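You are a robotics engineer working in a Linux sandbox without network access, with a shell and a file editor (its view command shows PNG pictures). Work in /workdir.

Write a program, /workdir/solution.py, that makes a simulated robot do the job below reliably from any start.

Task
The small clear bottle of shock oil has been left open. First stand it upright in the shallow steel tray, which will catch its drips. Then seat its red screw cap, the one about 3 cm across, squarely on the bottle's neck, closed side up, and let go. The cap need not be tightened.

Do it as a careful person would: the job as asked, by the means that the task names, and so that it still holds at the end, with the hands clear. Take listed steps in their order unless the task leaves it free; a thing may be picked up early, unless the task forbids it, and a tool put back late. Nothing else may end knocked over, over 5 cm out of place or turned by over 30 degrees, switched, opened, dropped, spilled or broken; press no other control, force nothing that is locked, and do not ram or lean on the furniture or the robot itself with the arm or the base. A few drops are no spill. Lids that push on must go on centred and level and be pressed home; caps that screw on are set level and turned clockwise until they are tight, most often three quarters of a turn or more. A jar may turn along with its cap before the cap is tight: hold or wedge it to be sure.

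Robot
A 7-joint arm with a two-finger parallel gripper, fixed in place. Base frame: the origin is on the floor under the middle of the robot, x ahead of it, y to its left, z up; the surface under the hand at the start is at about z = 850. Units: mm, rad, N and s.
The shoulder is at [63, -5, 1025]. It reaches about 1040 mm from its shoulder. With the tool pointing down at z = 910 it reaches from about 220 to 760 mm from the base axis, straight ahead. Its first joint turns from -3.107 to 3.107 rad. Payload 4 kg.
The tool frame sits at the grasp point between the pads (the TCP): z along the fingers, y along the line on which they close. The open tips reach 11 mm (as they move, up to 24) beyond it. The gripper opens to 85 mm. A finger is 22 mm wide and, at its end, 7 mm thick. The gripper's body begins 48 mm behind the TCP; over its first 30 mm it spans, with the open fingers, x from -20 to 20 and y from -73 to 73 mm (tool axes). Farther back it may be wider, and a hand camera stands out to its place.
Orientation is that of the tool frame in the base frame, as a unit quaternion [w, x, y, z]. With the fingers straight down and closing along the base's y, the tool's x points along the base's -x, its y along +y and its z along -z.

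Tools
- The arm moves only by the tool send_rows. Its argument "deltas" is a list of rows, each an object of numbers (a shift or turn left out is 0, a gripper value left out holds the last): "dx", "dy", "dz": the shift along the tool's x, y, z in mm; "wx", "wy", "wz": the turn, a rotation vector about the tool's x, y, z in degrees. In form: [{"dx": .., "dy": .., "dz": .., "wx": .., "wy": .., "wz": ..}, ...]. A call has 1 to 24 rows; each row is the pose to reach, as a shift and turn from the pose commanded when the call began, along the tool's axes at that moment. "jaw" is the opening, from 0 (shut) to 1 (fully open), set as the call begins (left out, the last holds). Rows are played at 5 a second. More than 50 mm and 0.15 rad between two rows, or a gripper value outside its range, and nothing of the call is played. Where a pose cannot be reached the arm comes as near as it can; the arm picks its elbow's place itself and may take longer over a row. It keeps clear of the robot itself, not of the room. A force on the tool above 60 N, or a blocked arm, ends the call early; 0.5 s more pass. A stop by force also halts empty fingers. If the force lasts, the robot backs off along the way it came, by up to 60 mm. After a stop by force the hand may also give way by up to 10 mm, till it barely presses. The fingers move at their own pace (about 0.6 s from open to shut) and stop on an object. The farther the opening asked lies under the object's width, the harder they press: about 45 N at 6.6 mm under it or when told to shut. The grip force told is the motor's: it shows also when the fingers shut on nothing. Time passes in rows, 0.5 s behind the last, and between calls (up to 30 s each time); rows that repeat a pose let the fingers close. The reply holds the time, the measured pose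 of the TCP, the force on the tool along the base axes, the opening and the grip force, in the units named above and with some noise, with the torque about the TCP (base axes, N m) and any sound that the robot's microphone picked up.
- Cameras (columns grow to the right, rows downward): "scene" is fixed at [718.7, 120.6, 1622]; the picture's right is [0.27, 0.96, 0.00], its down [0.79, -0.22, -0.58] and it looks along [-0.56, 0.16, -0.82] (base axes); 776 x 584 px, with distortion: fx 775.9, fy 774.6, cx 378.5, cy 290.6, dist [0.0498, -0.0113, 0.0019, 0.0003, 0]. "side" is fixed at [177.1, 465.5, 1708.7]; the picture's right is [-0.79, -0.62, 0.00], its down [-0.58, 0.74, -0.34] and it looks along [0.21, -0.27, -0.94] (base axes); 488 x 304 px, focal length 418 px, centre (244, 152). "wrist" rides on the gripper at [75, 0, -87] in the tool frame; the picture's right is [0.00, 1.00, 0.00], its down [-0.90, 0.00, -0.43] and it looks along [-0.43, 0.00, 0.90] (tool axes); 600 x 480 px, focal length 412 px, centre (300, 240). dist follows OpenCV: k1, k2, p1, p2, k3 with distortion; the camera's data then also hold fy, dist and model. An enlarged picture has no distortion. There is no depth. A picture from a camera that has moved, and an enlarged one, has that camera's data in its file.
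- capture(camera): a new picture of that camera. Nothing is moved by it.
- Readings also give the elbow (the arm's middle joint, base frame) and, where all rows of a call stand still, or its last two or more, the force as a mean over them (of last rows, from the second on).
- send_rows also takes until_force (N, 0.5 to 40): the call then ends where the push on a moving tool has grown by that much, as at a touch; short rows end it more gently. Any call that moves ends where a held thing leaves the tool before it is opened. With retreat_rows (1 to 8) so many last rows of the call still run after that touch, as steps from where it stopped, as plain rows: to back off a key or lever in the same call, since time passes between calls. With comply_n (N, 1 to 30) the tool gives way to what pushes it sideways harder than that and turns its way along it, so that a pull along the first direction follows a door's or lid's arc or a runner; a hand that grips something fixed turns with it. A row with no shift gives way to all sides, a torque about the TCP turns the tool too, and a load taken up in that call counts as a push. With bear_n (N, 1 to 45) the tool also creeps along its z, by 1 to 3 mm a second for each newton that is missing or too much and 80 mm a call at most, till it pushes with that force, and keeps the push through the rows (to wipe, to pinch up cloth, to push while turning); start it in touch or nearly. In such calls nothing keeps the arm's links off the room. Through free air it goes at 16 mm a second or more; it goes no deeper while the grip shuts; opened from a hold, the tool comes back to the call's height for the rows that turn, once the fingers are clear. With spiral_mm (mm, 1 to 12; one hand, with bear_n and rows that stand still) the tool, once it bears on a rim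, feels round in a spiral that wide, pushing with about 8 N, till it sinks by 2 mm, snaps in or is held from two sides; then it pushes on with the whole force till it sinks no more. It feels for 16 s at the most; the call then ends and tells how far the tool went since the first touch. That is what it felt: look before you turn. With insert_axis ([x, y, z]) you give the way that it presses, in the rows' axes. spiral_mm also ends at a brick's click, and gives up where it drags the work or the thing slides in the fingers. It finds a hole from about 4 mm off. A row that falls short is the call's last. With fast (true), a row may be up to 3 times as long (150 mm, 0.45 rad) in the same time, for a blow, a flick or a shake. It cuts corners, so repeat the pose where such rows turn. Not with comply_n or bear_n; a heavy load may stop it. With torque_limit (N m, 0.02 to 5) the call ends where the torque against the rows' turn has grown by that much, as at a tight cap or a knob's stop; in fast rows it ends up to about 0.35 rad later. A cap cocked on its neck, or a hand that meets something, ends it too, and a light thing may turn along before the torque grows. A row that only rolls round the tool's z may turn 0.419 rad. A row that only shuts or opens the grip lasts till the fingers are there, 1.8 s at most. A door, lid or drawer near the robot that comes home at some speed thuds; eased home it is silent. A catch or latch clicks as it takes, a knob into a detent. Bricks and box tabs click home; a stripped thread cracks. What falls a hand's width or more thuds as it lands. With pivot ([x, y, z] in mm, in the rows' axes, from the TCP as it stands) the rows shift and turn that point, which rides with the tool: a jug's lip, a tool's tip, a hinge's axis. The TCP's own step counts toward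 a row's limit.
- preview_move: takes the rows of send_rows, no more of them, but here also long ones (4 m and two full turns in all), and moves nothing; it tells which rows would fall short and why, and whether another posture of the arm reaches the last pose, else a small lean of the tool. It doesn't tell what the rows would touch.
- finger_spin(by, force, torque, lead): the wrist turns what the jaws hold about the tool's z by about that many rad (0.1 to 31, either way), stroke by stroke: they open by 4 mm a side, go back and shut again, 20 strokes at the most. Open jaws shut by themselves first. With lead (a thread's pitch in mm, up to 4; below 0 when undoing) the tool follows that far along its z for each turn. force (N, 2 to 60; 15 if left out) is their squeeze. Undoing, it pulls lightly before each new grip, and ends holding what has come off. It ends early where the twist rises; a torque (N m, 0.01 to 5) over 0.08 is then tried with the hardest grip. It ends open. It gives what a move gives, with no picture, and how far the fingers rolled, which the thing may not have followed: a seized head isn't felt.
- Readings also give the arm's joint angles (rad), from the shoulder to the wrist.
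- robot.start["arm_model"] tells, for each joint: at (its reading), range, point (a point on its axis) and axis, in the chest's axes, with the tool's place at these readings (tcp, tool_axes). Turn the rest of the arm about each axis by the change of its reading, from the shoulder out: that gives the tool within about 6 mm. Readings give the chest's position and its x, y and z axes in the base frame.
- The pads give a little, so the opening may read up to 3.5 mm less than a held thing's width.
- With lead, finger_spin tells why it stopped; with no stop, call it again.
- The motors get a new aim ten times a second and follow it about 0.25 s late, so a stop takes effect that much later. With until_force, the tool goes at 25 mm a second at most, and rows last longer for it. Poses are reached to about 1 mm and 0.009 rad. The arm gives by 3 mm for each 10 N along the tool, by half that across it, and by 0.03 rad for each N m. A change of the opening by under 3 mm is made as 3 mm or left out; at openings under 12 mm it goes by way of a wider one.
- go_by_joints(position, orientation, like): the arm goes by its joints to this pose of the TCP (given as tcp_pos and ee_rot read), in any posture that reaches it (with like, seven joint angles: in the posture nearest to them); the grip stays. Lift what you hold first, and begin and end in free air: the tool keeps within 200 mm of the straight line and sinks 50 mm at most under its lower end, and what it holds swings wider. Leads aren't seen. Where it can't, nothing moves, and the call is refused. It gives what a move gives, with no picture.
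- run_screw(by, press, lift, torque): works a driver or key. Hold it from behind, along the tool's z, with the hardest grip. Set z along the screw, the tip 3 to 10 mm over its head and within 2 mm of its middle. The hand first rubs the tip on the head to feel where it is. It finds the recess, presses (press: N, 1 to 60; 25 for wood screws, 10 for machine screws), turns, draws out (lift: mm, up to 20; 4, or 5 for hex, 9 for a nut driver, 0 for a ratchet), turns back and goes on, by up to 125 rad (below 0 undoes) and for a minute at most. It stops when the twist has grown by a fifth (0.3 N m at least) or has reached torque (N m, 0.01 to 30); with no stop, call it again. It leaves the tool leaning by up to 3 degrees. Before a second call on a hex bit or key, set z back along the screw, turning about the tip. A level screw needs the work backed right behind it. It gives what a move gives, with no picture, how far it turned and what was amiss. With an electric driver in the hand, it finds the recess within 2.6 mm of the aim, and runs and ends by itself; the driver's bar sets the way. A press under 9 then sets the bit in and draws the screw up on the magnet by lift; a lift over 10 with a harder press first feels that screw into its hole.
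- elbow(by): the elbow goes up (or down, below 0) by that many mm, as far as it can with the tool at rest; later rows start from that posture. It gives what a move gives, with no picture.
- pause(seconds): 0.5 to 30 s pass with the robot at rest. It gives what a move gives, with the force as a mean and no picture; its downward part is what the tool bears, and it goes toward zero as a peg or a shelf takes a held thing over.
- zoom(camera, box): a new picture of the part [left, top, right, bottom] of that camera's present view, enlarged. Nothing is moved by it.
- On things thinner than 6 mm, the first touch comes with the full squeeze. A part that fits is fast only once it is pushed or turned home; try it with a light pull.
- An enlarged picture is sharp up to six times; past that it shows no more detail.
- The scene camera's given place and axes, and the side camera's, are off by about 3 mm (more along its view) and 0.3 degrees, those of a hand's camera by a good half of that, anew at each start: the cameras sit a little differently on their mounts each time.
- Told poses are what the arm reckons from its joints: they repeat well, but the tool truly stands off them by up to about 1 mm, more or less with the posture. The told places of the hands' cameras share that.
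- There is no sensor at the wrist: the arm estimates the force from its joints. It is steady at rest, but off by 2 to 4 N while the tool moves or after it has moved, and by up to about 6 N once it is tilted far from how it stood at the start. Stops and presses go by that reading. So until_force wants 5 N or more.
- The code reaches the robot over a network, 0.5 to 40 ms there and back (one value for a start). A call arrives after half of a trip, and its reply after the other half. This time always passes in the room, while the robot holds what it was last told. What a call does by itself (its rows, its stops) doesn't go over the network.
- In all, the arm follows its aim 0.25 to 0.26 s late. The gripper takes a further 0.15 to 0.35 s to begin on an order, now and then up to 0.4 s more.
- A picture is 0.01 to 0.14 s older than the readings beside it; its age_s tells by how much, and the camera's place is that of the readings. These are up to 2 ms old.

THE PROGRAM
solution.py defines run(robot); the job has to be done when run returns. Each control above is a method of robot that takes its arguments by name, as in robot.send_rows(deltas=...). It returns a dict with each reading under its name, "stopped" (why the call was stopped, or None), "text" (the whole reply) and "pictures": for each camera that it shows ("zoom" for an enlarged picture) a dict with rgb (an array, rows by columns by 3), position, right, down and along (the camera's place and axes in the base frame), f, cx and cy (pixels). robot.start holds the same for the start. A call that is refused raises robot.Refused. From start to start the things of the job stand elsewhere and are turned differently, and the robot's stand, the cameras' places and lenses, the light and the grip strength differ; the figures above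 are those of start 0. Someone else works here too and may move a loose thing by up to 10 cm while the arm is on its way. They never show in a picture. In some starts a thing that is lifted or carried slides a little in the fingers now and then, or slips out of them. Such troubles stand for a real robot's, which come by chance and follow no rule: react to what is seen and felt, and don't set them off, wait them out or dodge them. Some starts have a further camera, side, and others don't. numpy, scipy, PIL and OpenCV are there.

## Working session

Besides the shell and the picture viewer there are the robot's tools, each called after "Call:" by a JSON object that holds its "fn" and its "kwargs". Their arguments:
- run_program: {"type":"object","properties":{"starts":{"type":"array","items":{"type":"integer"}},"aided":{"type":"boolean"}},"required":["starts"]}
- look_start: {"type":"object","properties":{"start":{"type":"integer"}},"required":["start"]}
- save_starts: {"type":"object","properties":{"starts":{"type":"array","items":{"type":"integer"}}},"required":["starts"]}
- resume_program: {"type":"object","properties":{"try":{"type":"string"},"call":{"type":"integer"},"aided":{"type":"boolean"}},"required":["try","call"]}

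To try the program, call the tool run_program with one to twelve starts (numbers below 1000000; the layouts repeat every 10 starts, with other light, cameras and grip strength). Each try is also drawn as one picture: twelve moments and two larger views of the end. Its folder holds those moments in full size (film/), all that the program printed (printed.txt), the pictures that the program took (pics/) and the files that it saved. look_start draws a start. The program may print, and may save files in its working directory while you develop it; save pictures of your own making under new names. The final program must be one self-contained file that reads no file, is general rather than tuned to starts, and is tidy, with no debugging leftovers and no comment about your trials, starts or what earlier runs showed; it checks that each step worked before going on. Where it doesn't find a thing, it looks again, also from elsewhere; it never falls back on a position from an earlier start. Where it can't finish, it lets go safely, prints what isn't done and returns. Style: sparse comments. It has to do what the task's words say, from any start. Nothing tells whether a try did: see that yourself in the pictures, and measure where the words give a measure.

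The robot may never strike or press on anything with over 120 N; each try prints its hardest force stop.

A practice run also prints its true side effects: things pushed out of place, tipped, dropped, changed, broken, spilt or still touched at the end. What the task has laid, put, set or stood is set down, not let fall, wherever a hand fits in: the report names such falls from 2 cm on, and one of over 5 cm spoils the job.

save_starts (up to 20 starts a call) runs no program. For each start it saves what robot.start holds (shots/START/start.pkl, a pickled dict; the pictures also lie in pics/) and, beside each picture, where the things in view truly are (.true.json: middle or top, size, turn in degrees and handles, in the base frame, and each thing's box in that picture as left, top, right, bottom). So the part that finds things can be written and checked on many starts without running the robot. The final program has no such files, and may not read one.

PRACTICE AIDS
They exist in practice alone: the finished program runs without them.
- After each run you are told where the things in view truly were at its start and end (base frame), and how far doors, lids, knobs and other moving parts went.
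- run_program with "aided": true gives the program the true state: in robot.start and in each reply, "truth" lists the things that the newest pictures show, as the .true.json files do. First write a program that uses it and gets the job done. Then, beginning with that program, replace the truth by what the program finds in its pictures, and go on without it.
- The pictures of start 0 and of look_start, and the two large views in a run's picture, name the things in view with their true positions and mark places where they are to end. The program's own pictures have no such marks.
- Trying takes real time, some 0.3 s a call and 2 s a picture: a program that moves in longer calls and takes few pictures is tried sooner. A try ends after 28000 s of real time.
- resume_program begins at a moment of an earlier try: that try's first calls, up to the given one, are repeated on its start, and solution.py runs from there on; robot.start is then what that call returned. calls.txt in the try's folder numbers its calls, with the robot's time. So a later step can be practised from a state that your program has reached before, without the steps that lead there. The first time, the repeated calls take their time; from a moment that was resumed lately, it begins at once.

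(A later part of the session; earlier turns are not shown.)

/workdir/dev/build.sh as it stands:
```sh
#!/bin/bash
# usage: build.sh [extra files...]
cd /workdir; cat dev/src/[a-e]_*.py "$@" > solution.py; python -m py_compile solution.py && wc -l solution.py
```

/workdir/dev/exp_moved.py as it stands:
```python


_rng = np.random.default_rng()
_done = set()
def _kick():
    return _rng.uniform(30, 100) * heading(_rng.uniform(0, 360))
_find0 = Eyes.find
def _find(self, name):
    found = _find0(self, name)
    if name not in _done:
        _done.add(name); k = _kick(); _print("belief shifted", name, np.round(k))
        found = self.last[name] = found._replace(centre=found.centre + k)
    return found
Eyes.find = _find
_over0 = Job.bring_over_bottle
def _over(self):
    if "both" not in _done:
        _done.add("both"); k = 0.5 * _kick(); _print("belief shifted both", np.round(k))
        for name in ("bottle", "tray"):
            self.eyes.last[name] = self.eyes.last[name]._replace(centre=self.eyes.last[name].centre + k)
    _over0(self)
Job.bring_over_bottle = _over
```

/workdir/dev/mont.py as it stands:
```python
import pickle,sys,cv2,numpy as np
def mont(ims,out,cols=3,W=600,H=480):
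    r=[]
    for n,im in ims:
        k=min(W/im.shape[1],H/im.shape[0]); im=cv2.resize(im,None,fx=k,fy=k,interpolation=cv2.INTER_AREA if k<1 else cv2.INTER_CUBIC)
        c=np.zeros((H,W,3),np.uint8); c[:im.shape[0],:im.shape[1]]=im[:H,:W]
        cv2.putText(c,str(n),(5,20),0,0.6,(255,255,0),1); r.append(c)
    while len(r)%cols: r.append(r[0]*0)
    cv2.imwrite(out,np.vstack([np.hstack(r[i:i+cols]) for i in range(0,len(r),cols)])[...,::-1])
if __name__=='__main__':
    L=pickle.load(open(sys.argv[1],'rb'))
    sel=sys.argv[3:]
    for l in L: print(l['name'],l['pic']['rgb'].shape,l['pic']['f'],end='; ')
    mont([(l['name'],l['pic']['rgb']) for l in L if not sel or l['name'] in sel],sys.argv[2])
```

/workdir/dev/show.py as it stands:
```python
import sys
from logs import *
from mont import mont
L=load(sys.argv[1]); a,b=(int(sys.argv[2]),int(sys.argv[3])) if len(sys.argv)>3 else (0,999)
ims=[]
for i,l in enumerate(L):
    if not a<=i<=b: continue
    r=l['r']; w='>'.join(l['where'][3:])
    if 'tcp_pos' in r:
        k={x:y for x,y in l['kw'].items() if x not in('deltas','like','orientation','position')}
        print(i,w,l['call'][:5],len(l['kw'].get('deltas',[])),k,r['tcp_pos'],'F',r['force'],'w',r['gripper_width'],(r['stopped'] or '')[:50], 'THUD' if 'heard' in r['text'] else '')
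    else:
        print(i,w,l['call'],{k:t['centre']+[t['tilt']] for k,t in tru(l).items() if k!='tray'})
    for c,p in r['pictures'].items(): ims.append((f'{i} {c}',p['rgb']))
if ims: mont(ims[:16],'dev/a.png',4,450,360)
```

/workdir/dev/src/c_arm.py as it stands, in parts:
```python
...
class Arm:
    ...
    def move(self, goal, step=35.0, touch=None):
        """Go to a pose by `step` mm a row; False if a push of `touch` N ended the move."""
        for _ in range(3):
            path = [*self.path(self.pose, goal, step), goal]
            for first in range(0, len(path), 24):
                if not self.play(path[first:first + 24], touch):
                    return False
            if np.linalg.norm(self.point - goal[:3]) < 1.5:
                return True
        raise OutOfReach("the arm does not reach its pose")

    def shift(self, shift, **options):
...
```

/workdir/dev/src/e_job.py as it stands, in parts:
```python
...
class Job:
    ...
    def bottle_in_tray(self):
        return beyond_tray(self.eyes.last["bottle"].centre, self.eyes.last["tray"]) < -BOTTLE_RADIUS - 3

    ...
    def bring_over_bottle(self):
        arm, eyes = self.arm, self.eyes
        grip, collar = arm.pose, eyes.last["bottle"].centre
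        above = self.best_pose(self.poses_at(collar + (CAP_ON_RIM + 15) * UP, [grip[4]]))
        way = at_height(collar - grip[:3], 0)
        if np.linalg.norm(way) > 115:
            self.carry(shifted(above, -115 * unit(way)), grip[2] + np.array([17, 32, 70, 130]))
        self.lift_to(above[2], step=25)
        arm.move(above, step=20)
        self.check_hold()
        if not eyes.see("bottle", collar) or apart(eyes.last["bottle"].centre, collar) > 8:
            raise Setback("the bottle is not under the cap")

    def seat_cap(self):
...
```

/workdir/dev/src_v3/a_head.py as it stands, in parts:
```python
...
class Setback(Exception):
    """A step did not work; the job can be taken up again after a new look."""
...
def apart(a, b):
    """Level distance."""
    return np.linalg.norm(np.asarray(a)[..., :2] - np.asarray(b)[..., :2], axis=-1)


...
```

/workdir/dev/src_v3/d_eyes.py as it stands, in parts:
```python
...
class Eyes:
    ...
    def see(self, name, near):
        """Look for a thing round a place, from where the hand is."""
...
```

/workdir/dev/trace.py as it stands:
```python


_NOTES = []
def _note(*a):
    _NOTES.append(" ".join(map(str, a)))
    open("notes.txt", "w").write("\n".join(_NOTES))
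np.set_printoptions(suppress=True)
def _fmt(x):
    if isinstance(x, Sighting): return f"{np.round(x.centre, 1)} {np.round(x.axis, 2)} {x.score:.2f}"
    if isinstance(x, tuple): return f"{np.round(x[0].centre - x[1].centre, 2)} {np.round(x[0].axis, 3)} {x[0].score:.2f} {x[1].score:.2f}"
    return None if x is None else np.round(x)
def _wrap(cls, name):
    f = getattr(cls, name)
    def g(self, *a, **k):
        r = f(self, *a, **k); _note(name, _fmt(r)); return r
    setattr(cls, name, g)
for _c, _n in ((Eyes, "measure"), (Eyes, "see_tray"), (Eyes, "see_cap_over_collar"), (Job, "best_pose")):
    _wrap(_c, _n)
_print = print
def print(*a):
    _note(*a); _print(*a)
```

Call:
{"fn": "run_program", "kwargs": {"starts": [0,1,4,7,15,18]}}

```text
start 0: the program ran to its end; ended at 193 s after 154 calls; force stops 0; side effects: none; picture: runs/027_start0/film.png
truly, at the start (base frame, mm): shock oil bottle middle [455.0, 391.0, 906.0], turned -8.0 degrees; steel parts tray top [314.0, 399.0, 852.0], turned -45.0 degrees; lid middle [441.0, 159.0, 858.0], turned -45.0 degrees; steel parts tray middle [314.0, 399.0, 860.0], turned -45.0 degrees; front right wheel middle [644.0, 390.0, 966.0], turned to -0.0 degrees (shut 0.0, open 360.0); steering tie rod middle [670.0, 342.0, 957.0], turned to -0.0 degrees (shut 0.0, open 30.0); steering servo arm middle [676.0, 346.0, 962.0], turned to 0.0 degrees (shut 0.0, open 30.0); front left wheel middle [716.0, 317.0, 938.0], turned to -0.0 degrees (shut 0.0, open 360.0); battery strap middle [703.0, 465.0, 1003.0], turned to 180.0 degrees (shut 0.0, open 180.0); light kit lead middle [656.0, 395.0, 859.0], turned -45.0 degrees; cream pack plug middle [705.0, 483.0, 1009.0], turned 142.0 degrees; pack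 wire middle [721.0, 460.0, 1002.0]; pack wire middle [724.0, 463.0, 1003.0]; crawler chassis middle [738.0, 412.0, 967.0], turned -45.0 degrees; battery pack middle [749.0, 422.0, 989.0], turned -45.0 degrees; crawler battery socket middle [725.0, 452.0, 948.0], turned 135.0 degrees
truly, at the end (base frame, mm): shock oil bottle middle [312.0, 398.0, 908.0], turned 5.0 degrees; steel parts tray top [314.0, 399.0, 852.0], turned -45.0 degrees; lid middle [312.0, 398.0, 963.0], turned -10.0 degrees; steel parts tray middle [314.0, 399.0, 860.0], turned -45.0 degrees; front right wheel middle [644.0, 390.0, 966.0], turned to -0.0 degrees (shut 0.0, open 360.0)
truly, parts that move: front right wheel turns from 0 (shut) to 360 (open) degrees: -0 at the start, -0 to -0 on the way, -0 at the end; steering tie rod turns from 0 (shut) to 30 (open) degrees: -0 at the start, -0 to -0 on the way, -0 at the end; steering servo arm turns from 0 (shut) to 30 (open) degrees: 0 at the start, 0 to 0 on the way, 0 at the end; front left wheel turns from 0 (shut) to 360 (open) degrees: -0 at the start, -0 to -0 on the way, -0 at the end; battery strap turns from 0 (shut) to 180 (open) degrees: 180 at the start, 180 to 180 on the way, 180 at the end; rear right wheel turns from 0 (shut) to 360 (open) degrees: -0 at the start, -0 to -0 on the way, -0 at the end; rear axle turns from 0 (shut) to 11 (open) degrees: 9 at the start, 9 to 9 on the way, 9 at the end; charger mode key slides from 0 (shut) to 1 (open) mm: -0 at the start, -0 to -0 on the way, -0 at the end
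belief shifted tray [ 35. -61.   0.]
belief shifted bottle [  2. -84.   0.]
Looking again: the bottle is not where it was seen
belief shifted cap [ 25. -26.   0.]
Looking again: the cap is not where it was seen
belief shifted both [ 1. 16.  0.]
Looking again: the bottle is not under the cap
Done: the bottle stands in the tray and its cap sits on the neck.

start 1: the program ran to its end; ended at 247 s after 168 calls; force stops 0; side effects: none; picture: runs/027_start1/film.png
truly, at the start (base frame, mm): shock oil bottle middle [501.0, 364.0, 906.0], turned -175.0 degrees; steel parts tray top [475.0, 490.0, 852.0], turned -45.0 degrees; lid middle [602.0, 249.0, 858.0], turned -45.0 degrees
truly, at the end (base frame, mm): shock oil bottle middle [469.0, 498.0, 908.0], turned -167.0 degrees; steel parts tray top [470.0, 498.0, 852.0], turned -47.0 degrees; lid middle [469.0, 498.0, 963.0], turned -32.0 degrees; steel parts tray middle [470.0, 498.0, 860.0], turned -47.0 degrees; front right wheel middle [714.0, 390.0, 966.0], turned to -0.0 degrees (shut 0.0, open 360.0); right steering knuckle middle [722.0, 382.0, 963.0], turned to 0.0 degrees (shut 0.0, open 28.0); cream pack balance plug middle [765.0, 446.0, 988.0], turned 10.0 degrees; battery strap middle [773.0, 465.0, 1003.0], turned to 180.0 degrees (shut 0.0, open 180.0); cream pack plug middle [776.0, 483.0, 1009.0], turned 142.0 degrees; radio power switch middle [513.0, 768.0, 892.0], slid to 0.0 (shut 0.0, open 10.0); steering stick middle [572.0, 762.0, 913.0], turned to -0.0 degrees (shut 0.0, open 25.0); balance wire middle [778.0, 440.0, 995.0]; balance wire middle [780.0, 437.0, 996.0]; balance wire middle [782.0, 441.0, 996.0]; steering tie rod middle [741.0, 342.0, 957.0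], turned to -0.0 degrees (shut 0.0, open 30.0); steering servo arm middle [747.0, 346.0, 962.0], turned to 0.0 degrees (shut 0.0, open 30.0)
truly, parts that move: front right wheel turns from 0 (shut) to 360 (open) degrees: -0 at the start, -0 to -0 on the way, -0 at the end; right steering knuckle turns from 0 (shut) to 28 (open) degrees: 0 at the start, 0 to 0 on the way, 0 at the end; battery strap turns from 0 (shut) to 180 (open) degrees: 180 at the start, 180 to 180 on the way, 180 at the end; steering tie rod turns from 0 (shut) to 30 (open) degrees: -0 at the start, -0 to -0 on the way, -0 at the end; steering servo arm turns from 0 (shut) to 30 (open) degrees: 0 at the start, 0 to 0 on the way, 0 at the end; radio power switch slides from 0 (shut) to 10 (open) mm: 0 at the start, 0 to 0 on the way, 0 at the end; left steering knuckle turns from 0 (shut) to 28 (open) degrees: 0 at the start, 0 to 0 on the way, 0 at the end; front left wheel turns from 0 (shut) to 360 (open) degrees: -0 at the start, -0 to -0 on the way, -0 at the end
belief shifted tray [ 26. -25.   0.]
belief shifted bottle [  9. -31.   0.]
Looking again: the bottle is not where it was seen
belief shifted cap [-42. -11.   0.]
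Looking again: the cap is not where it was seen
belief shifted both [-38.  24.   0.]
Looking again: the bottle is not under the cap
Done: the bottle stands in the tray and its cap sits on the neck.

start 4: the program ran to its end; ended at 205 s after 165 calls; force stops 0; side effects: none; picture: runs/027_start4/film.png
truly, at the start (base frame, mm): shock oil bottle middle [452.0, 245.0, 906.0], turned -107.0 degrees; steel parts tray top [343.0, 357.0, 852.0], turned -45.0 degrees; lid middle [470.0, 117.0, 858.0], turned -45.0 degrees; steel parts tray middle [343.0, 357.0, 860.0], turned -45.0 degrees; front right wheel middle [679.0, 354.0, 966.0], turned to -0.0 degrees (shut 0.0, open 360.0)
truly, at the end (base frame, mm): shock oil bottle middle [344.0, 358.0, 908.0], turned -83.0 degrees; steel parts tray top [343.0, 357.0, 852.0], turned -45.0 degrees; lid middle [344.0, 358.0, 963.0], turned -24.0 degrees; steel parts tray middle [343.0, 357.0, 860.0], turned -45.0 degrees; front right wheel middle [679.0, 354.0, 966.0], turned to -0.0 degrees (shut 0.0, open 360.0); steering tie rod middle [706.0, 306.0, 957.0], turned to -0.0 degrees (shut 0.0, open 30.0)
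truly, parts that move: front right wheel turns from 0 (shut) to 360 (open) degrees: -0 at the start, -0 to -0 on the way, -0 at the end; steering tie rod turns from 0 (shut) to 30 (open) degrees: -0 at the start, -0 to -0 on the way, -0 at the end; front left wheel turns from 0 (shut) to 360 (open) degrees: -0 at the start, -0 to -0 on the way, -0 at the end; battery strap turns from 0 (shut) to 180 (open) degrees: 180 at the start, 180 to 180 on the way, 180 at the end; rear right wheel turns from 0 (shut) to 360 (open) degrees: -0 at the start, -0 to -0 on the way, -0 at the end; steering stick turns from 0 (shut) to 25 (open) degrees: -0 at the start, -0 to -0 on the way, -0 at the end; radio power switch slides from 0 (shut) to 10 (open) mm: 0 at the start, 0 to 0 on the way, 0 at the end
belief shifted tray [61. 39.  0.]
belief shifted bottle [20. 26.  0.]
Looking again: the bottle is not where it was seen
Looking again: stopped in row 4: the held thing left the tool; the commanded pose is now the measured one
belief shifted cap [ 27. -24.   0.]
Looking again: the cap is not where it was seen
belief shifted both [ 10. -33.   0.]
Looking again: the bottle is not under the cap
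Done: the bottle stands in the tray and its cap sits on the neck.

start 7: the program ran to its end; ended at 182 s after 142 calls; force stops 0; side effects: none; picture: runs/027_start7/film.png
truly, at the start (base frame, mm): shock oil bottle middle [489.0, 439.0, 906.0], turned 14.0 degrees; steel parts tray top [367.0, 381.0, 852.0], turned -45.0 degrees; lid middle [494.0, 141.0, 858.0], turned -45.0 degrees; steel parts tray middle [367.0, 381.0, 860.0], turned -45.0 degrees; front right wheel middle [714.0, 390.0, 966.0], turned to -0.0 degrees (shut 0.0, open 360.0); steering tie rod middle [741.0, 342.0, 957.0], turned to -0.0 degrees (shut 0.0, open 30.0); steering servo arm middle [747.0, 346.0, 962.0], turned to 0.0 degrees (shut 0.0, open 30.0); front left wheel middle [787.0, 317.0, 938.0], turned to -0.0 degrees (shut 0.0, open 360.0); battery strap middle [773.0, 465.0, 1003.0], turned to 180.0 degrees (shut 0.0, open 180.0); light kit lead middle [727.0, 395.0, 859.0], turned -45.0 degrees; cream pack plug middle [776.0, 483.0, 1009.0], turned 142.0 degrees; pack wire middle [791.0, 460.0, 1002.0]; crawler chassis middle [809.0, 412.0, 967.0], turned -45.0 degrees; battery pack middle [819.0, 422.0, 989.0], turned -45.0 degrees; work stand middle [806.0, 407.0, 905.0], turned -45.0 degrees
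truly, at the end (base frame, mm): shock oil bottle middle [368.0, 381.0, 908.0], turned 19.0 degrees; steel parts tray top [367.0, 381.0, 852.0], turned -45.0 degrees; lid middle [368.0, 381.0, 963.0], turned -10.0 degrees; steel parts tray middle [367.0, 381.0, 860.0], turned -45.0 degrees; front right wheel middle [714.0, 390.0, 966.0], turned to -0.0 degrees (shut 0.0, open 360.0)
truly, parts that move: front right wheel turns from 0 (shut) to 360 (open) degrees: -0 at the start, -0 to -0 on the way, -0 at the end; steering tie rod turns from 0 (shut) to 30 (open) degrees: -0 at the start, -0 to -0 on the way, -0 at the end; steering servo arm turns from 0 (shut) to 30 (open) degrees: 0 at the start, 0 to 0 on the way, 0 at the end; front left wheel turns from 0 (shut) to 360 (open) degrees: -0 at the start, -0 to -0 on the way, -0 at the end; battery strap turns from 0 (shut) to 180 (open) degrees: 180 at the start, 180 to 180 on the way, 180 at the end; rear right wheel turns from 0 (shut) to 360 (open) degrees: -0 at the start, -0 to -0 on the way, -0 at the end; steering stick turns from 0 (shut) to 25 (open) degrees: -0 at the start, -0 to -0 on the way, -0 at the end; radio power switch slides from 0 (shut) to 10 (open) mm: 0 at the start, 0 to 0 on the way, 0 at the end
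belief shifted tray [ 19. -28.   0.]
belief shifted bottle [-56.   2.   0.]
Looking again: the bottle is not where it was seen
belief shifted cap [ 60. -31.   0.]
Looking again: the cap is not where it was seen
belief shifted both [-18. -20.   0.]
Looking again: the bottle is not under the cap
Done: the bottle stands in the tray and its cap sits on the neck.

start 15: the program ran to its end; ended at 251 s after 190 calls; force stops 0; side effects: none; picture: runs/027_start15/film.png
truly, at the start (base frame, mm): shock oil bottle middle [544.0, 460.0, 906.0], turned 108.0 degrees; steel parts tray top [379.0, 393.0, 852.0], turned -45.0 degrees; lid middle [506.0, 153.0, 858.0], turned -45.0 degrees
truly, at the end (base frame, mm): shock oil bottle middle [379.0, 395.0, 908.0], turned 126.0 degrees; steel parts tray top [379.0, 393.0, 852.0], turned -45.0 degrees; lid middle [379.0, 395.0, 963.0], turned -78.0 degrees; steel parts tray middle [379.0, 393.0, 860.0], turned -45.0 degrees; front right wheel middle [714.0, 390.0, 966.0], turned to -0.0 degrees (shut 0.0, open 360.0)
truly, parts that move: front right wheel turns from 0 (shut) to 360 (open) degrees: -0 at the start, -0 to -0 on the way, -0 at the end; steering tie rod turns from 0 (shut) to 30 (open) degrees: -0 at the start, -0 to -0 on the way, -0 at the end; battery strap turns from 0 (shut) to 180 (open) degrees: 180 at the start, 180 to 180 on the way, 180 at the end; right steering knuckle turns from 0 (shut) to 28 (open) degrees: 0 at the start, 0 to 0 on the way, 0 at the end; steering servo arm turns from 0 (shut) to 30 (open) degrees: 0 at the start, 0 to 0 on the way, 0 at the end; rear right wheel turns from 0 (shut) to 360 (open) degrees: -0 at the start, -0 to -0 on the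 way, -0 at the end; front left wheel turns from 0 (shut) to 360 (open) degrees: -0 at the start, -0 to -0 on the way, -0 at the end; radio power switch slides from 0 (shut) to 10 (open) mm: 0 at the start, 0 to 0 on the way, 0 at the end
belief shifted tray [-45. -63.   0.]
belief shifted bottle [86. 22.  0.]
Looking again: the bottle is not where it was seen
Looking again: stopped in row 4: the held thing left the tool; the commanded pose is now the measured one
Looking again: stopped in row 4: the held thing left the tool; the commanded pose is now the measured one
belief shifted cap [-37. -20.   0.]
Looking again: the cap is not where it was seen
belief shifted both [-17. -12.   0.]
Looking again: the bottle is not under the cap
Done: the bottle stands in the tray and its cap sits on the neck.

start 18: the program ran to its end; ended at 175 s after 133 calls; force stops 0; side effects: none; picture: runs/027_start18/film.png
truly, at the start (base frame, mm): shock oil bottle middle [443.0, 236.0, 906.0], turned 140.0 degrees; steel parts tray top [336.0, 421.0, 852.0], turned -45.0 degrees; lid middle [463.0, 180.0, 858.0], turned -45.0 degrees; steel parts tray middle [336.0, 421.0, 860.0], turned -45.0 degrees
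truly, at the end (base frame, mm): shock oil bottle middle [339.0, 421.0, 908.0], turned 162.0 degrees; steel parts tray top [336.0, 421.0, 852.0], turned -45.0 degrees; lid middle [339.0, 421.0, 963.0], turned -13.0 degrees; steel parts tray middle [336.0, 421.0, 860.0], turned -45.0 degrees; front right wheel middle [644.0, 390.0, 966.0], turned to -0.0 degrees (shut 0.0, open 360.0); battery strap middle [703.0, 465.0, 1003.0], turned to 180.0 degrees (shut 0.0, open 180.0); light kit lead middle [656.0, 395.0, 859.0], turned -45.0 degrees
truly, parts that move: front right wheel turns from 0 (shut) to 360 (open) degrees: -0 at the start, -0 to -0 on the way, -0 at the end; battery strap turns from 0 (shut) to 180 (open) degrees: 180 at the start, 180 to 180 on the way, 180 at the end; front left wheel turns from 0 (shut) to 360 (open) degrees: -0 at the start, -0 to -0 on the way, -0 at the end; steering tie rod turns from 0 (shut) to 30 (open) degrees: -0 at the start, -0 to -0 on the way, -0 at the end; rear right wheel turns from 0 (shut) to 360 (open) degrees: -0 at the start, -0 to -0 on the way, -0 at the end; steering stick turns from 0 (shut) to 25 (open) degrees: -0 at the start, -0 to -0 on the way, -0 at the end; throttle stick turns from 0 (shut) to 25 (open) degrees: 0 at the start, 0 to 0 on the way, 0 at the end
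belief shifted tray [ -5. -33.   0.]
belief shifted bottle [-50.  45.   0.]
Looking again: the bottle is not where it was seen
belief shifted cap [-60. -26.   0.]
Looking again: the cap is not where it was seen
belief shifted both [  8. -28.   0.]
Looking again: the bottle is not under the cap
Done: the bottle stands in the tray and its cap sits on the neck.
```

```bash
cd /workdir; cat runs/027_start1/notes.txt | cut -c1-120 | head -60; python dev/show.py runs/027_start1 0 168 | cut -c1-210 | grep -v "capture\|zoom" | awk '/F \[/' | python -c "
import sys,re
for l in sys.stdin:
    f=eval(re.search(r'F (\[.*?\])',l).group(1))
    if max(map(abs,f))>3.5 or 'stopped' in l or 'THUD' in l: print(l.rstrip())"
```

```text
see_tray [477.2 491.4 870. ] [-0.71  0.71  0.  ] 0.97
measure [501.  364.9 948.5] [0. 0. 1.] 1.00
best_pose [512. 335. 953.   7.  20.]
measure [502.2 365.8 946.5] [0. 0. 1.] 0.99
Looking again: the bottle is not where it was seen
see_tray [475.7 491.6 870. ] [-0.71  0.71  0.  ] 0.97
measure [502.5 365.5 946.3] [0. 0. 1.] 1.00
best_pose [502. 366. 953.  10.  20.]
measure [502.1 365.9 946.8] [0. 0. 1.] 1.00
best_pose [476. 492. 955.  20.  20.]
see_tray [475.7 491.6 870. ] [-0.71  0.71  0.  ] 0.91
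measure [475.7 491.6 948.8] [0. 0. 1.] 0.99
see_tray [476.5 491.5 870. ] [-0.71  0.71  0.  ] 0.91
measure [602.9 249.7 859.4] [0. 0. 1.] 0.93
best_pose [561. 238. 859.  -5.  20.]
measure [602.6 250.4 859.1] [0. 0. 1.] 0.93
Looking again: the cap is not where it was seen
see_tray [476.5 491.5 870. ] [-0.71  0.71  0.  ] 0.97
measure [468.1 487.8 967.5] [-0.4  -0.21  0.89] 0.38
measure [476.1 491.1 948.5] [0. 0. 1.] 1.00
measure [602.9 249.6 859.4] [0. 0. 1.] 0.95
best_pose [603. 250. 859.  -5.  20.]
measure [602.2 250.4 859.7] [-0.03  0.    1.  ] 0.87
best_pose [438. 515. 988.  24.  20.]
measure [471.1 499.8 948.8] [0. 0. 1.] 0.85
Looking again: the bottle is not under the cap
see_tray [470.8 500.4 870. ] [-0.64  0.77  0.  ] 0.96
measure [467.3 497.9 964. ] [0. 0. 1.] 0.53
measure [471.4 499.5 948.5] [0. 0. 1.] 1.00
measure [604.6 282.4 869.2] [-0.19 -0.98  0.  ] 0.99
best_pose [ 605.  282.  869. -281.   10.]
measure [605.  284.6 864.8] [-0.22 -0.98  0.  ] 1.00
best_pose [ 605.  285.  865. -283.   10.]
measure [605.2 285.  864.8] [-0.17 -0.98  0.  ] 1.00
best_pose [ 602.  250.  864. -215.  -52.]
measure [604.8 251.1 859.6] [0. 0. 1.] 0.90
best_pose [605. 251. 860.  -5.  20.]
measure [604.9 251.9 859.2] [0. 0. 1.] 0.89
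best_pose [471. 499. 988.  21.  20.]
measure [470.8 499.9 948.8] [0. 0. 1.] 0.99
see_cap_over_collar [-0.5   0.05 37.12] [-0.049 -0.024  0.999] 0.88 0.99
see_cap_over_collar [-0.41 -0.31 37.34] [-0.     0.001  1.   ] 0.88 1.00
see_cap_over_collar [ 0.4   0.62 25.71] [-0.003  0.     1.   ] 0.89 1.00
see_cap_over_collar [ 0.    0.24 26.75] [-0.003 -0.     1.   ] 0.88 1.00
see_cap_over_collar [ 0.31  0.11 15.12] [0.001 0.001 1.   ] 0.80 1.00
see_cap_over_collar [-0.33 -0.08 15.86] [0.004 0.003 1.   ] 0.93 1.00
see_tray [473.3 500.4 870. ] [-0.71  0.71  0.  ] 0.95
Done: the bottle stands in the tray and its cap sits on the neck.
38 stand_bottle>set_down>move>play send_ 13 {'until_force': 5.0} [470.3, 489.3, 974.5] F [0.1, 0.2, 0.3] w 22.1 stopped in row 10: the force on the tool changed b
85 let_go>move>play send_ 18 {} [596.8, 251.6, 1015.0] F [-0.3, 1.3, -0.2] w 23.6 stopped in row 18: the held thing left the tool; t THUD
120 cap_bottle>fetch_cap>turn_cap_over>set_down>move>play send_ 13 {'until_force': 5.0} [590.1, 259.4, 873.0] F [2.2, 2.6, 4.1] w 27.1 stopped in row 11: the force on the tool changed b
121 cap_bottle>fetch_cap>turn_cap_over>set_down>move>play>settle pause 0 {'seconds': 0.5} [590.1, 259.3, 873.0] F [2.1, 2.6, 3.8] w 27.1
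122 cap_bottle>fetch_cap>turn_cap_over>jaw send_ 2 {'jaw': 0.37764705882352945} [590.1, 259.3, 873.0] F [2.1, 2.5, 3.7] w 32.4
123 cap_bottle>fetch_cap>turn_cap_over>release>jaw send_ 2 {'jaw': 0.5882352941176471} [590.1, 259.3, 873.0] F [2.2, 2.4, 3.6] w 50.4
157 cap_bottle>seat_cap>shift>move>play send_ 13 {'until_force': 5.0} [466.4, 497.7, 983.7] F [0.4, 0.9, 0.0] w 27.1 stopped in row 12: the force on the tool changed b
```

```bash
cd /workdir; python - <<'EOF'
p="dev/src/e_job.py"; s=open(p).read()
old='''        if not eyes.see("bottle", collar) or apart(eyes.last["bottle"].centre, collar) > 8:
            raise Setback("the bottle is not under the cap")
'''
new='''        for _ in range(3):
            bottle = eyes.see("bottle", arm.pose)
            if bottle and apart(bottle.centre, arm.pose) < 8:
                return
            if not (bottle and eyes.see("tray", bottle.centre) and self.bottle_in_tray()):
                break
            arm.move(np.array([*bottle.centre[:2], *arm.pose[2:]]), step=20)
        raise Setback("the bottle is not under the cap")
'''
assert s.count(old)==1; open(p,"w").write(s.replace(old,new))
EOF
dev/build.sh dev/trace.py dev/exp_moved.py dev/logger.py
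```

```text
1128 solution.py
```

Call:
{"fn": "run_program", "kwargs": {"starts": [12,13,16,19]}}

```text
start 12: the program ran to its end; ended at 137 s after 107 calls; force stops 0; side effects: none; picture: runs/028_start12/film.png
truly, at the start (base frame, mm): shock oil bottle middle [571.0, 392.0, 906.0], turned 38.0 degrees; steel parts tray top [363.0, 448.0, 852.0], turned -45.0 degrees; lid middle [490.0, 207.0, 858.0], turned -45.0 degrees
truly, at the end (base frame, mm): shock oil bottle middle [364.0, 449.0, 908.0], turned 56.0 degrees; steel parts tray top [363.0, 448.0, 852.0], turned -45.0 degrees; lid middle [364.0, 449.0, 963.0], turned -16.0 degrees; steel parts tray middle [363.0, 448.0, 860.0], turned -45.0 degrees; front right wheel middle [679.0, 425.0, 966.0], turned to -0.0 degrees (shut 0.0, open 360.0); steering tie rod middle [706.0, 377.0, 957.0], turned to -0.0 degrees (shut 0.0, open 30.0); cream pack balance plug middle [729.0, 481.0, 988.0], turned 10.0 degrees; battery strap middle [738.0, 500.0, 1003.0], turned to 180.0 degrees (shut 0.0, open 180.0); balance wire middle [743.0, 475.0, 995.0]; balance wire middle [745.0, 472.0, 996.0]; cream pack plug middle [740.0, 518.0, 1009.0], turned 142.0 degrees; balance wire middle [746.0, 476.0, 996.0]; light kit lead middle [692.0, 430.0, 859.0], turned -45.0 degrees
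truly, parts that move: front right wheel turns from 0 (shut) to 360 (open) degrees: -0 at the start, -0 to -0 on the way, -0 at the end; steering tie rod turns from 0 (shut) to 30 (open) degrees: -0 at the start, -0 to -0 on the way, -0 at the end; battery strap turns from 0 (shut) to 180 (open) degrees: 180 at the start, 180 to 180 on the way, 180 at the end; front left wheel turns from 0 (shut) to 360 (open) degrees: -0 at the start, -0 to -0 on the way, -0 at the end; left steering knuckle turns from 0 (shut) to 28 (open) degrees: 0 at the start, 0 to 0 on the way, 0 at the end; steering servo arm turns from 0 (shut) to 30 (open) degrees: 0 at the start, 0 to 0 on the way, 0 at the end
belief shifted tray [ 64. -47.   0.]
belief shifted bottle [-22.  92.   0.]
Looking again: the bottle is not where it was seen
belief shifted cap [-75.  62.   0.]
Looking again: the cap is not where it was seen
belief shifted both [26. 25.  0.]
Done: the bottle stands in the tray and its cap sits on the neck.

start 13: the program ran to its end; ended at 135 s after 109 calls; force stops 0; side effects: none; picture: runs/028_start13/film.png
truly, at the start (base frame, mm): shock oil bottle middle [633.0, 120.0, 906.0], turned -132.0 degrees; steel parts tray top [527.0, 470.0, 852.0], turned -45.0 degrees; lid middle [654.0, 230.0, 858.0], turned -45.0 degrees
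truly, at the end (base frame, mm): shock oil bottle middle [525.0, 471.0, 908.0], turned -99.0 degrees; steel parts tray top [525.0, 473.0, 852.0], turned -45.0 degrees; lid middle [525.0, 471.0, 963.0], turned -18.0 degrees; steel parts tray middle [525.0, 473.0, 860.0], turned -45.0 degrees; front right wheel middle [750.0, 354.0, 966.0], turned to -0.0 degrees (shut 0.0, open 360.0); right steering knuckle middle [757.0, 347.0, 963.0], turned to 0.0 degrees (shut 0.0, open 28.0); cream pack plug middle [811.0, 447.0, 1009.0], turned 142.0 degrees; battery strap middle [809.0, 430.0, 1003.0], turned to 180.0 degrees (shut 0.0, open 180.0); radio power switch middle [548.0, 733.0, 892.0], slid to 0.0 (shut 0.0, open 10.0); steering stick middle [608.0, 727.0, 913.0], turned to -0.0 degrees (shut 0.0, open 25.0); pack wire middle [827.0, 424.0, 1002.0]; steering tie rod middle [776.0, 307.0, 957.0], turned to -0.0 degrees (shut 0.0, open 30.0); steering servo arm middle [783.0, 311.0, 962.0], turned to 0.0 degrees (shut 0.0, open 30.0); pack wire middle [830.0, 427.0, 1003.0]; radio transmitter middle [575.0, 759.0, 869.0], turned -45.0 degrees; light kit lead middle [763.0, 360.0, 859.0], turned -45.0 degrees
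truly, parts that move: front right wheel turns from 0 (shut) to 360 (open) degrees: -0 at the start, -0 to -0 on the way, -0 at the end; right steering knuckle turns from 0 (shut) to 28 (open) degrees: 0 at the start, 0 to 0 on the way, 0 at the end; battery strap turns from 0 (shut) to 180 (open) degrees: 180 at the start, 180 to 180 on the way, 180 at the end; radio power switch slides from 0 (shut) to 10 (open) mm: 0 at the start, 0 to 0 on the way, 0 at the end; steering stick turns from 0 (shut) to 25 (open) degrees: -0 at the start, -0 to -0 on the way, -0 at the end; steering tie rod turns from 0 (shut) to 30 (open) degrees: -0 at the start, -0 to -0 on the way, -0 at the end; steering servo arm turns from 0 (shut) to 30 (open) degrees: 0 at the start, 0 to 0 on the way, 0 at the end; front left wheel turns from 0 (shut) to 360 (open) degrees: -0 at the start, -0 to -0 on the way, -0 at the end
belief shifted tray [-40. -31.   0.]
belief shifted bottle [-44.  61.   0.]
Looking again: the bottle is not where it was seen
belief shifted cap [-47. -75.   0.]
Looking again: the cap is not where it was seen
belief shifted both [-7. 44.  0.]
Done: the bottle stands in the tray and its cap sits on the neck.

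start 16: the program ran to its end; ended at 164 s after 125 calls; force stops 0; side effects: none; picture: runs/028_start16/film.png
truly, at the start (base frame, mm): shock oil bottle middle [503.0, 306.0, 906.0], turned -76.0 degrees; steel parts tray top [493.0, 508.0, 852.0], turned -45.0 degrees; lid middle [621.0, 268.0, 858.0], turned -45.0 degrees
truly, at the end (base frame, mm): shock oil bottle middle [494.0, 508.0, 908.0], turned -61.0 degrees; steel parts tray top [493.0, 508.0, 852.0], turned -45.0 degrees; lid middle [494.0, 508.0, 963.0], turned -24.0 degrees; steel parts tray middle [493.0, 508.0, 860.0], turned -45.0 degrees; front right wheel middle [714.0, 390.0, 966.0], turned to -0.0 degrees (shut 0.0, open 360.0); right steering knuckle middle [722.0, 382.0, 963.0], turned to 0.0 degrees (shut 0.0, open 28.0); cream pack balance plug middle [765.0, 446.0, 988.0], turned 10.0 degrees; cream pack plug middle [776.0, 483.0, 1009.0], turned 142.0 degrees; battery strap middle [773.0, 465.0, 1003.0], turned to 180.0 degrees (shut 0.0, open 180.0); radio power switch middle [513.0, 768.0, 892.0], slid to 0.0 (shut 0.0, open 10.0); steering stick middle [572.0, 762.0, 913.0], turned to -0.0 degrees (shut 0.0, open 25.0); balance wire middle [780.0, 437.0, 996.0]; balance wire middle [782.0, 441.0, 996.0]; steering tie rod middle [741.0, 342.0, 957.0], turned to -0.0 degrees (shut 0.0, open 30.0); pack wire middle [791.0, 460.0, 1002.0]; steering servo arm middle [747.0, 346.0, 962.0], turned to 0.0 degrees (shut 0.0, open 30.0)
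truly, parts that move: front right wheel turns from 0 (shut) to 360 (open) degrees: -0 at the start, -0 to -0 on the way, -0 at the end; right steering knuckle turns from 0 (shut) to 28 (open) degrees: 0 at the start, 0 to 0 on the way, 0 at the end; battery strap turns from 0 (shut) to 180 (open) degrees: 180 at the start, 180 to 180 on the way, 180 at the end; steering tie rod turns from 0 (shut) to 30 (open) degrees: -0 at the start, -0 to -0 on the way, -0 at the end; radio power switch slides from 0 (shut) to 10 (open) mm: 0 at the start, 0 to 0 on the way, 0 at the end; steering servo arm turns from 0 (shut) to 30 (open) degrees: 0 at the start, 0 to 0 on the way, 0 at the end; steering stick turns from 0 (shut) to 25 (open) degrees: -0 at the start, -0 to -0 on the way, -0 at the end; front left wheel turns from 0 (shut) to 360 (open) degrees: -0 at the start, -0 to -0 on the way, -0 at the end
belief shifted tray [75. 17.  0.]
belief shifted bottle [ 90. -32.   0.]
Looking again: the bottle is not where it was seen
belief shifted cap [ 43. -39.   0.]
Looking again: the cap is not where it was seen
belief shifted both [ 20. -26.   0.]
Done: the bottle stands in the tray and its cap sits on the neck.

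start 19: the program ran to its end; ended at 182 s after 138 calls; force stops 0; side effects: none; picture: runs/028_start19/film.png
truly, at the start (base frame, mm): shock oil bottle middle [457.0, 328.0, 906.0], turned 62.0 degrees; steel parts tray top [435.0, 521.0, 852.0], turned -45.0 degrees; lid middle [563.0, 280.0, 858.0], turned -45.0 degrees; front right wheel middle [644.0, 390.0, 966.0], turned to -0.0 degrees (shut 0.0, open 360.0); steering tie rod middle [670.0, 342.0, 957.0], turned to -0.0 degrees (shut 0.0, open 30.0); steering servo arm middle [676.0, 346.0, 962.0], turned to 0.0 degrees (shut 0.0, open 30.0); left steering knuckle middle [709.0, 325.0, 941.0], turned to 0.0 degrees (shut 0.0, open 28.0); front left wheel middle [716.0, 317.0, 938.0], turned to -0.0 degrees (shut 0.0, open 360.0); cream pack balance plug middle [694.0, 446.0, 988.0], turned 10.0 degrees; balance wire middle [709.0, 437.0, 996.0]; balance wire middle [707.0, 440.0, 995.0]; balance wire middle [711.0, 441.0, 996.0]; battery strap middle [703.0, 465.0, 1003.0], turned to 180.0 degrees (shut 0.0, open 180.0); cream pack plug middle [705.0, 483.0, 1009.0], turned 142.0 degrees; pack wire middle [721.0, 460.0, 1002.0]; steel parts tray middle [435.0, 521.0, 860.0], turned -45.0 degrees
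truly, at the end (base frame, mm): shock oil bottle middle [437.0, 521.0, 908.0], turned 77.0 degrees; steel parts tray top [435.0, 521.0, 852.0], turned -45.0 degrees; lid middle [437.0, 521.0, 963.0], turned -20.0 degrees; steel parts tray middle [435.0, 521.0, 860.0], turned -45.0 degrees; front right wheel middle [644.0, 390.0, 966.0], turned to -0.0 degrees (shut 0.0, open 360.0); cream pack balance plug middle [694.0, 446.0, 988.0], turned 10.0 degrees; cream pack plug middle [705.0, 483.0, 1009.0], turned 142.0 degrees; battery strap middle [703.0, 465.0, 1003.0], turned to 180.0 degrees (shut 0.0, open 180.0); balance wire middle [707.0, 440.0, 995.0]; balance wire middle [709.0, 437.0, 996.0]; balance wire middle [711.0, 441.0, 996.0]; steering stick middle [502.0, 762.0, 913.0], turned to -0.0 degrees (shut 0.0, open 25.0); radio power switch middle [442.0, 768.0, 892.0], slid to 0.0 (shut 0.0, open 10.0); pack wire middle [721.0, 460.0, 1002.0]; pack wire middle [724.0, 463.0, 1003.0]; steering tie rod middle [670.0, 342.0, 957.0], turned to -0.0 degrees (shut 0.0, open 30.0)
truly, parts that move: front right wheel turns from 0 (shut) to 360 (open) degrees: -0 at the start, -0 to -0 on the way, -0 at the end; steering tie rod turns from 0 (shut) to 30 (open) degrees: -0 at the start, -0 to -0 on the way, -0 at the end; steering servo arm turns from 0 (shut) to 30 (open) degrees: 0 at the start, 0 to 0 on the way, 0 at the end; left steering knuckle turns from 0 (shut) to 28 (open) degrees: 0 at the start, 0 to 0 on the way, 0 at the end; front left wheel turns from 0 (shut) to 360 (open) degrees: -0 at the start, -0 to -0 on the way, -0 at the end; battery strap turns from 0 (shut) to 180 (open) degrees: 180 at the start, 180 to 180 on the way, 180 at the end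; steering stick turns from 0 (shut) to 25 (open) degrees: -0 at the start, -0 to -0 on the way, -0 at the end; radio power switch slides from 0 (shut) to 10 (open) mm: 0 at the start, 0 to 0 on the way, 0 at the end
belief shifted tray [62. 12.  0.]
belief shifted bottle [ 14. -93.   0.]
Looking again: the bottle is not where it was seen
belief shifted cap [ 43. -74.   0.]
Looking again: the cap is not where it was seen
belief shifted both [-33.  -4.   0.]
Looking again: the bottle is not under the cap
Done: the bottle stands in the tray and its cap sits on the neck.
```

```bash
cd /workdir; dev/build.sh; grep -n "print(\|open(\|pickle\|truth\|import " solution.py; awk 'length>118' solution.py | wc -l; python -m pyflakes solution.py 2>&1 | head; grep -n "#" solution.py; md5sum solution.py; cp solution.py dev/final_candidate.py
```

```text
1055 solution.py
6:from collections import namedtuple
7:from contextlib import suppress
9:import cv2
10:import numpy as np
11:from scipy import ndimage
12:from scipy.optimize import least_squares
13:from scipy.spatial.transform import Rotation
742:                print("Looking again:", setback)
1051:        print("Done: the bottle stands in the tray and its cap sits on the neck.")
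1055:        print(f"Not done: {left} ({reason}).")
0
python3.13: No module named pyflakes
18:# Turned shapes as (radius, height above the middle).
23:COLLAR_HEIGHT = 96.5      # the bottle's red collar, above its foot
25:NECK_HEIGHT, NECK_PINCH = 16.5, 6.5      # above the collar
26:CAP_SEATED, CAP_ON_RIM = 15.4, 24.2      # the cap's middle above the collar
29:PINCH = 19.0              # from the TCP to the point between the finger tips
31:TRAVEL = 240.0            # height above the bench of the empty hand
35:TURNS = np.arange(-30.0, -331.0, -15.0)      # yaws, against the bearing, that the last joint allows
37:LEAN_BACK, LEAN_AHEAD = -52.0, 38.0          # as far as the hand can lean at the bench
81:# ---------------------------------------------------------------- pictures
206:    # The outer wall that faces the camera may look grey or mirror the bench, so it counts for neither.
356:# ---------------------------------------------------------------- arm
519:# ---------------------------------------------------------------- finding things
695:# ---------------------------------------------------------------- the job
728:        self.home = None          # where the held thing can be put back, once it is lifted
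746:    # The bottle
784:    # The cap
807:                # Only a hand that leans ahead shows clearly which end is the open one.
934:    # Choosing poses
962:    # Taking, carrying and setting down
162f657f97d545eb46985434a7dfb158  solution.py
```

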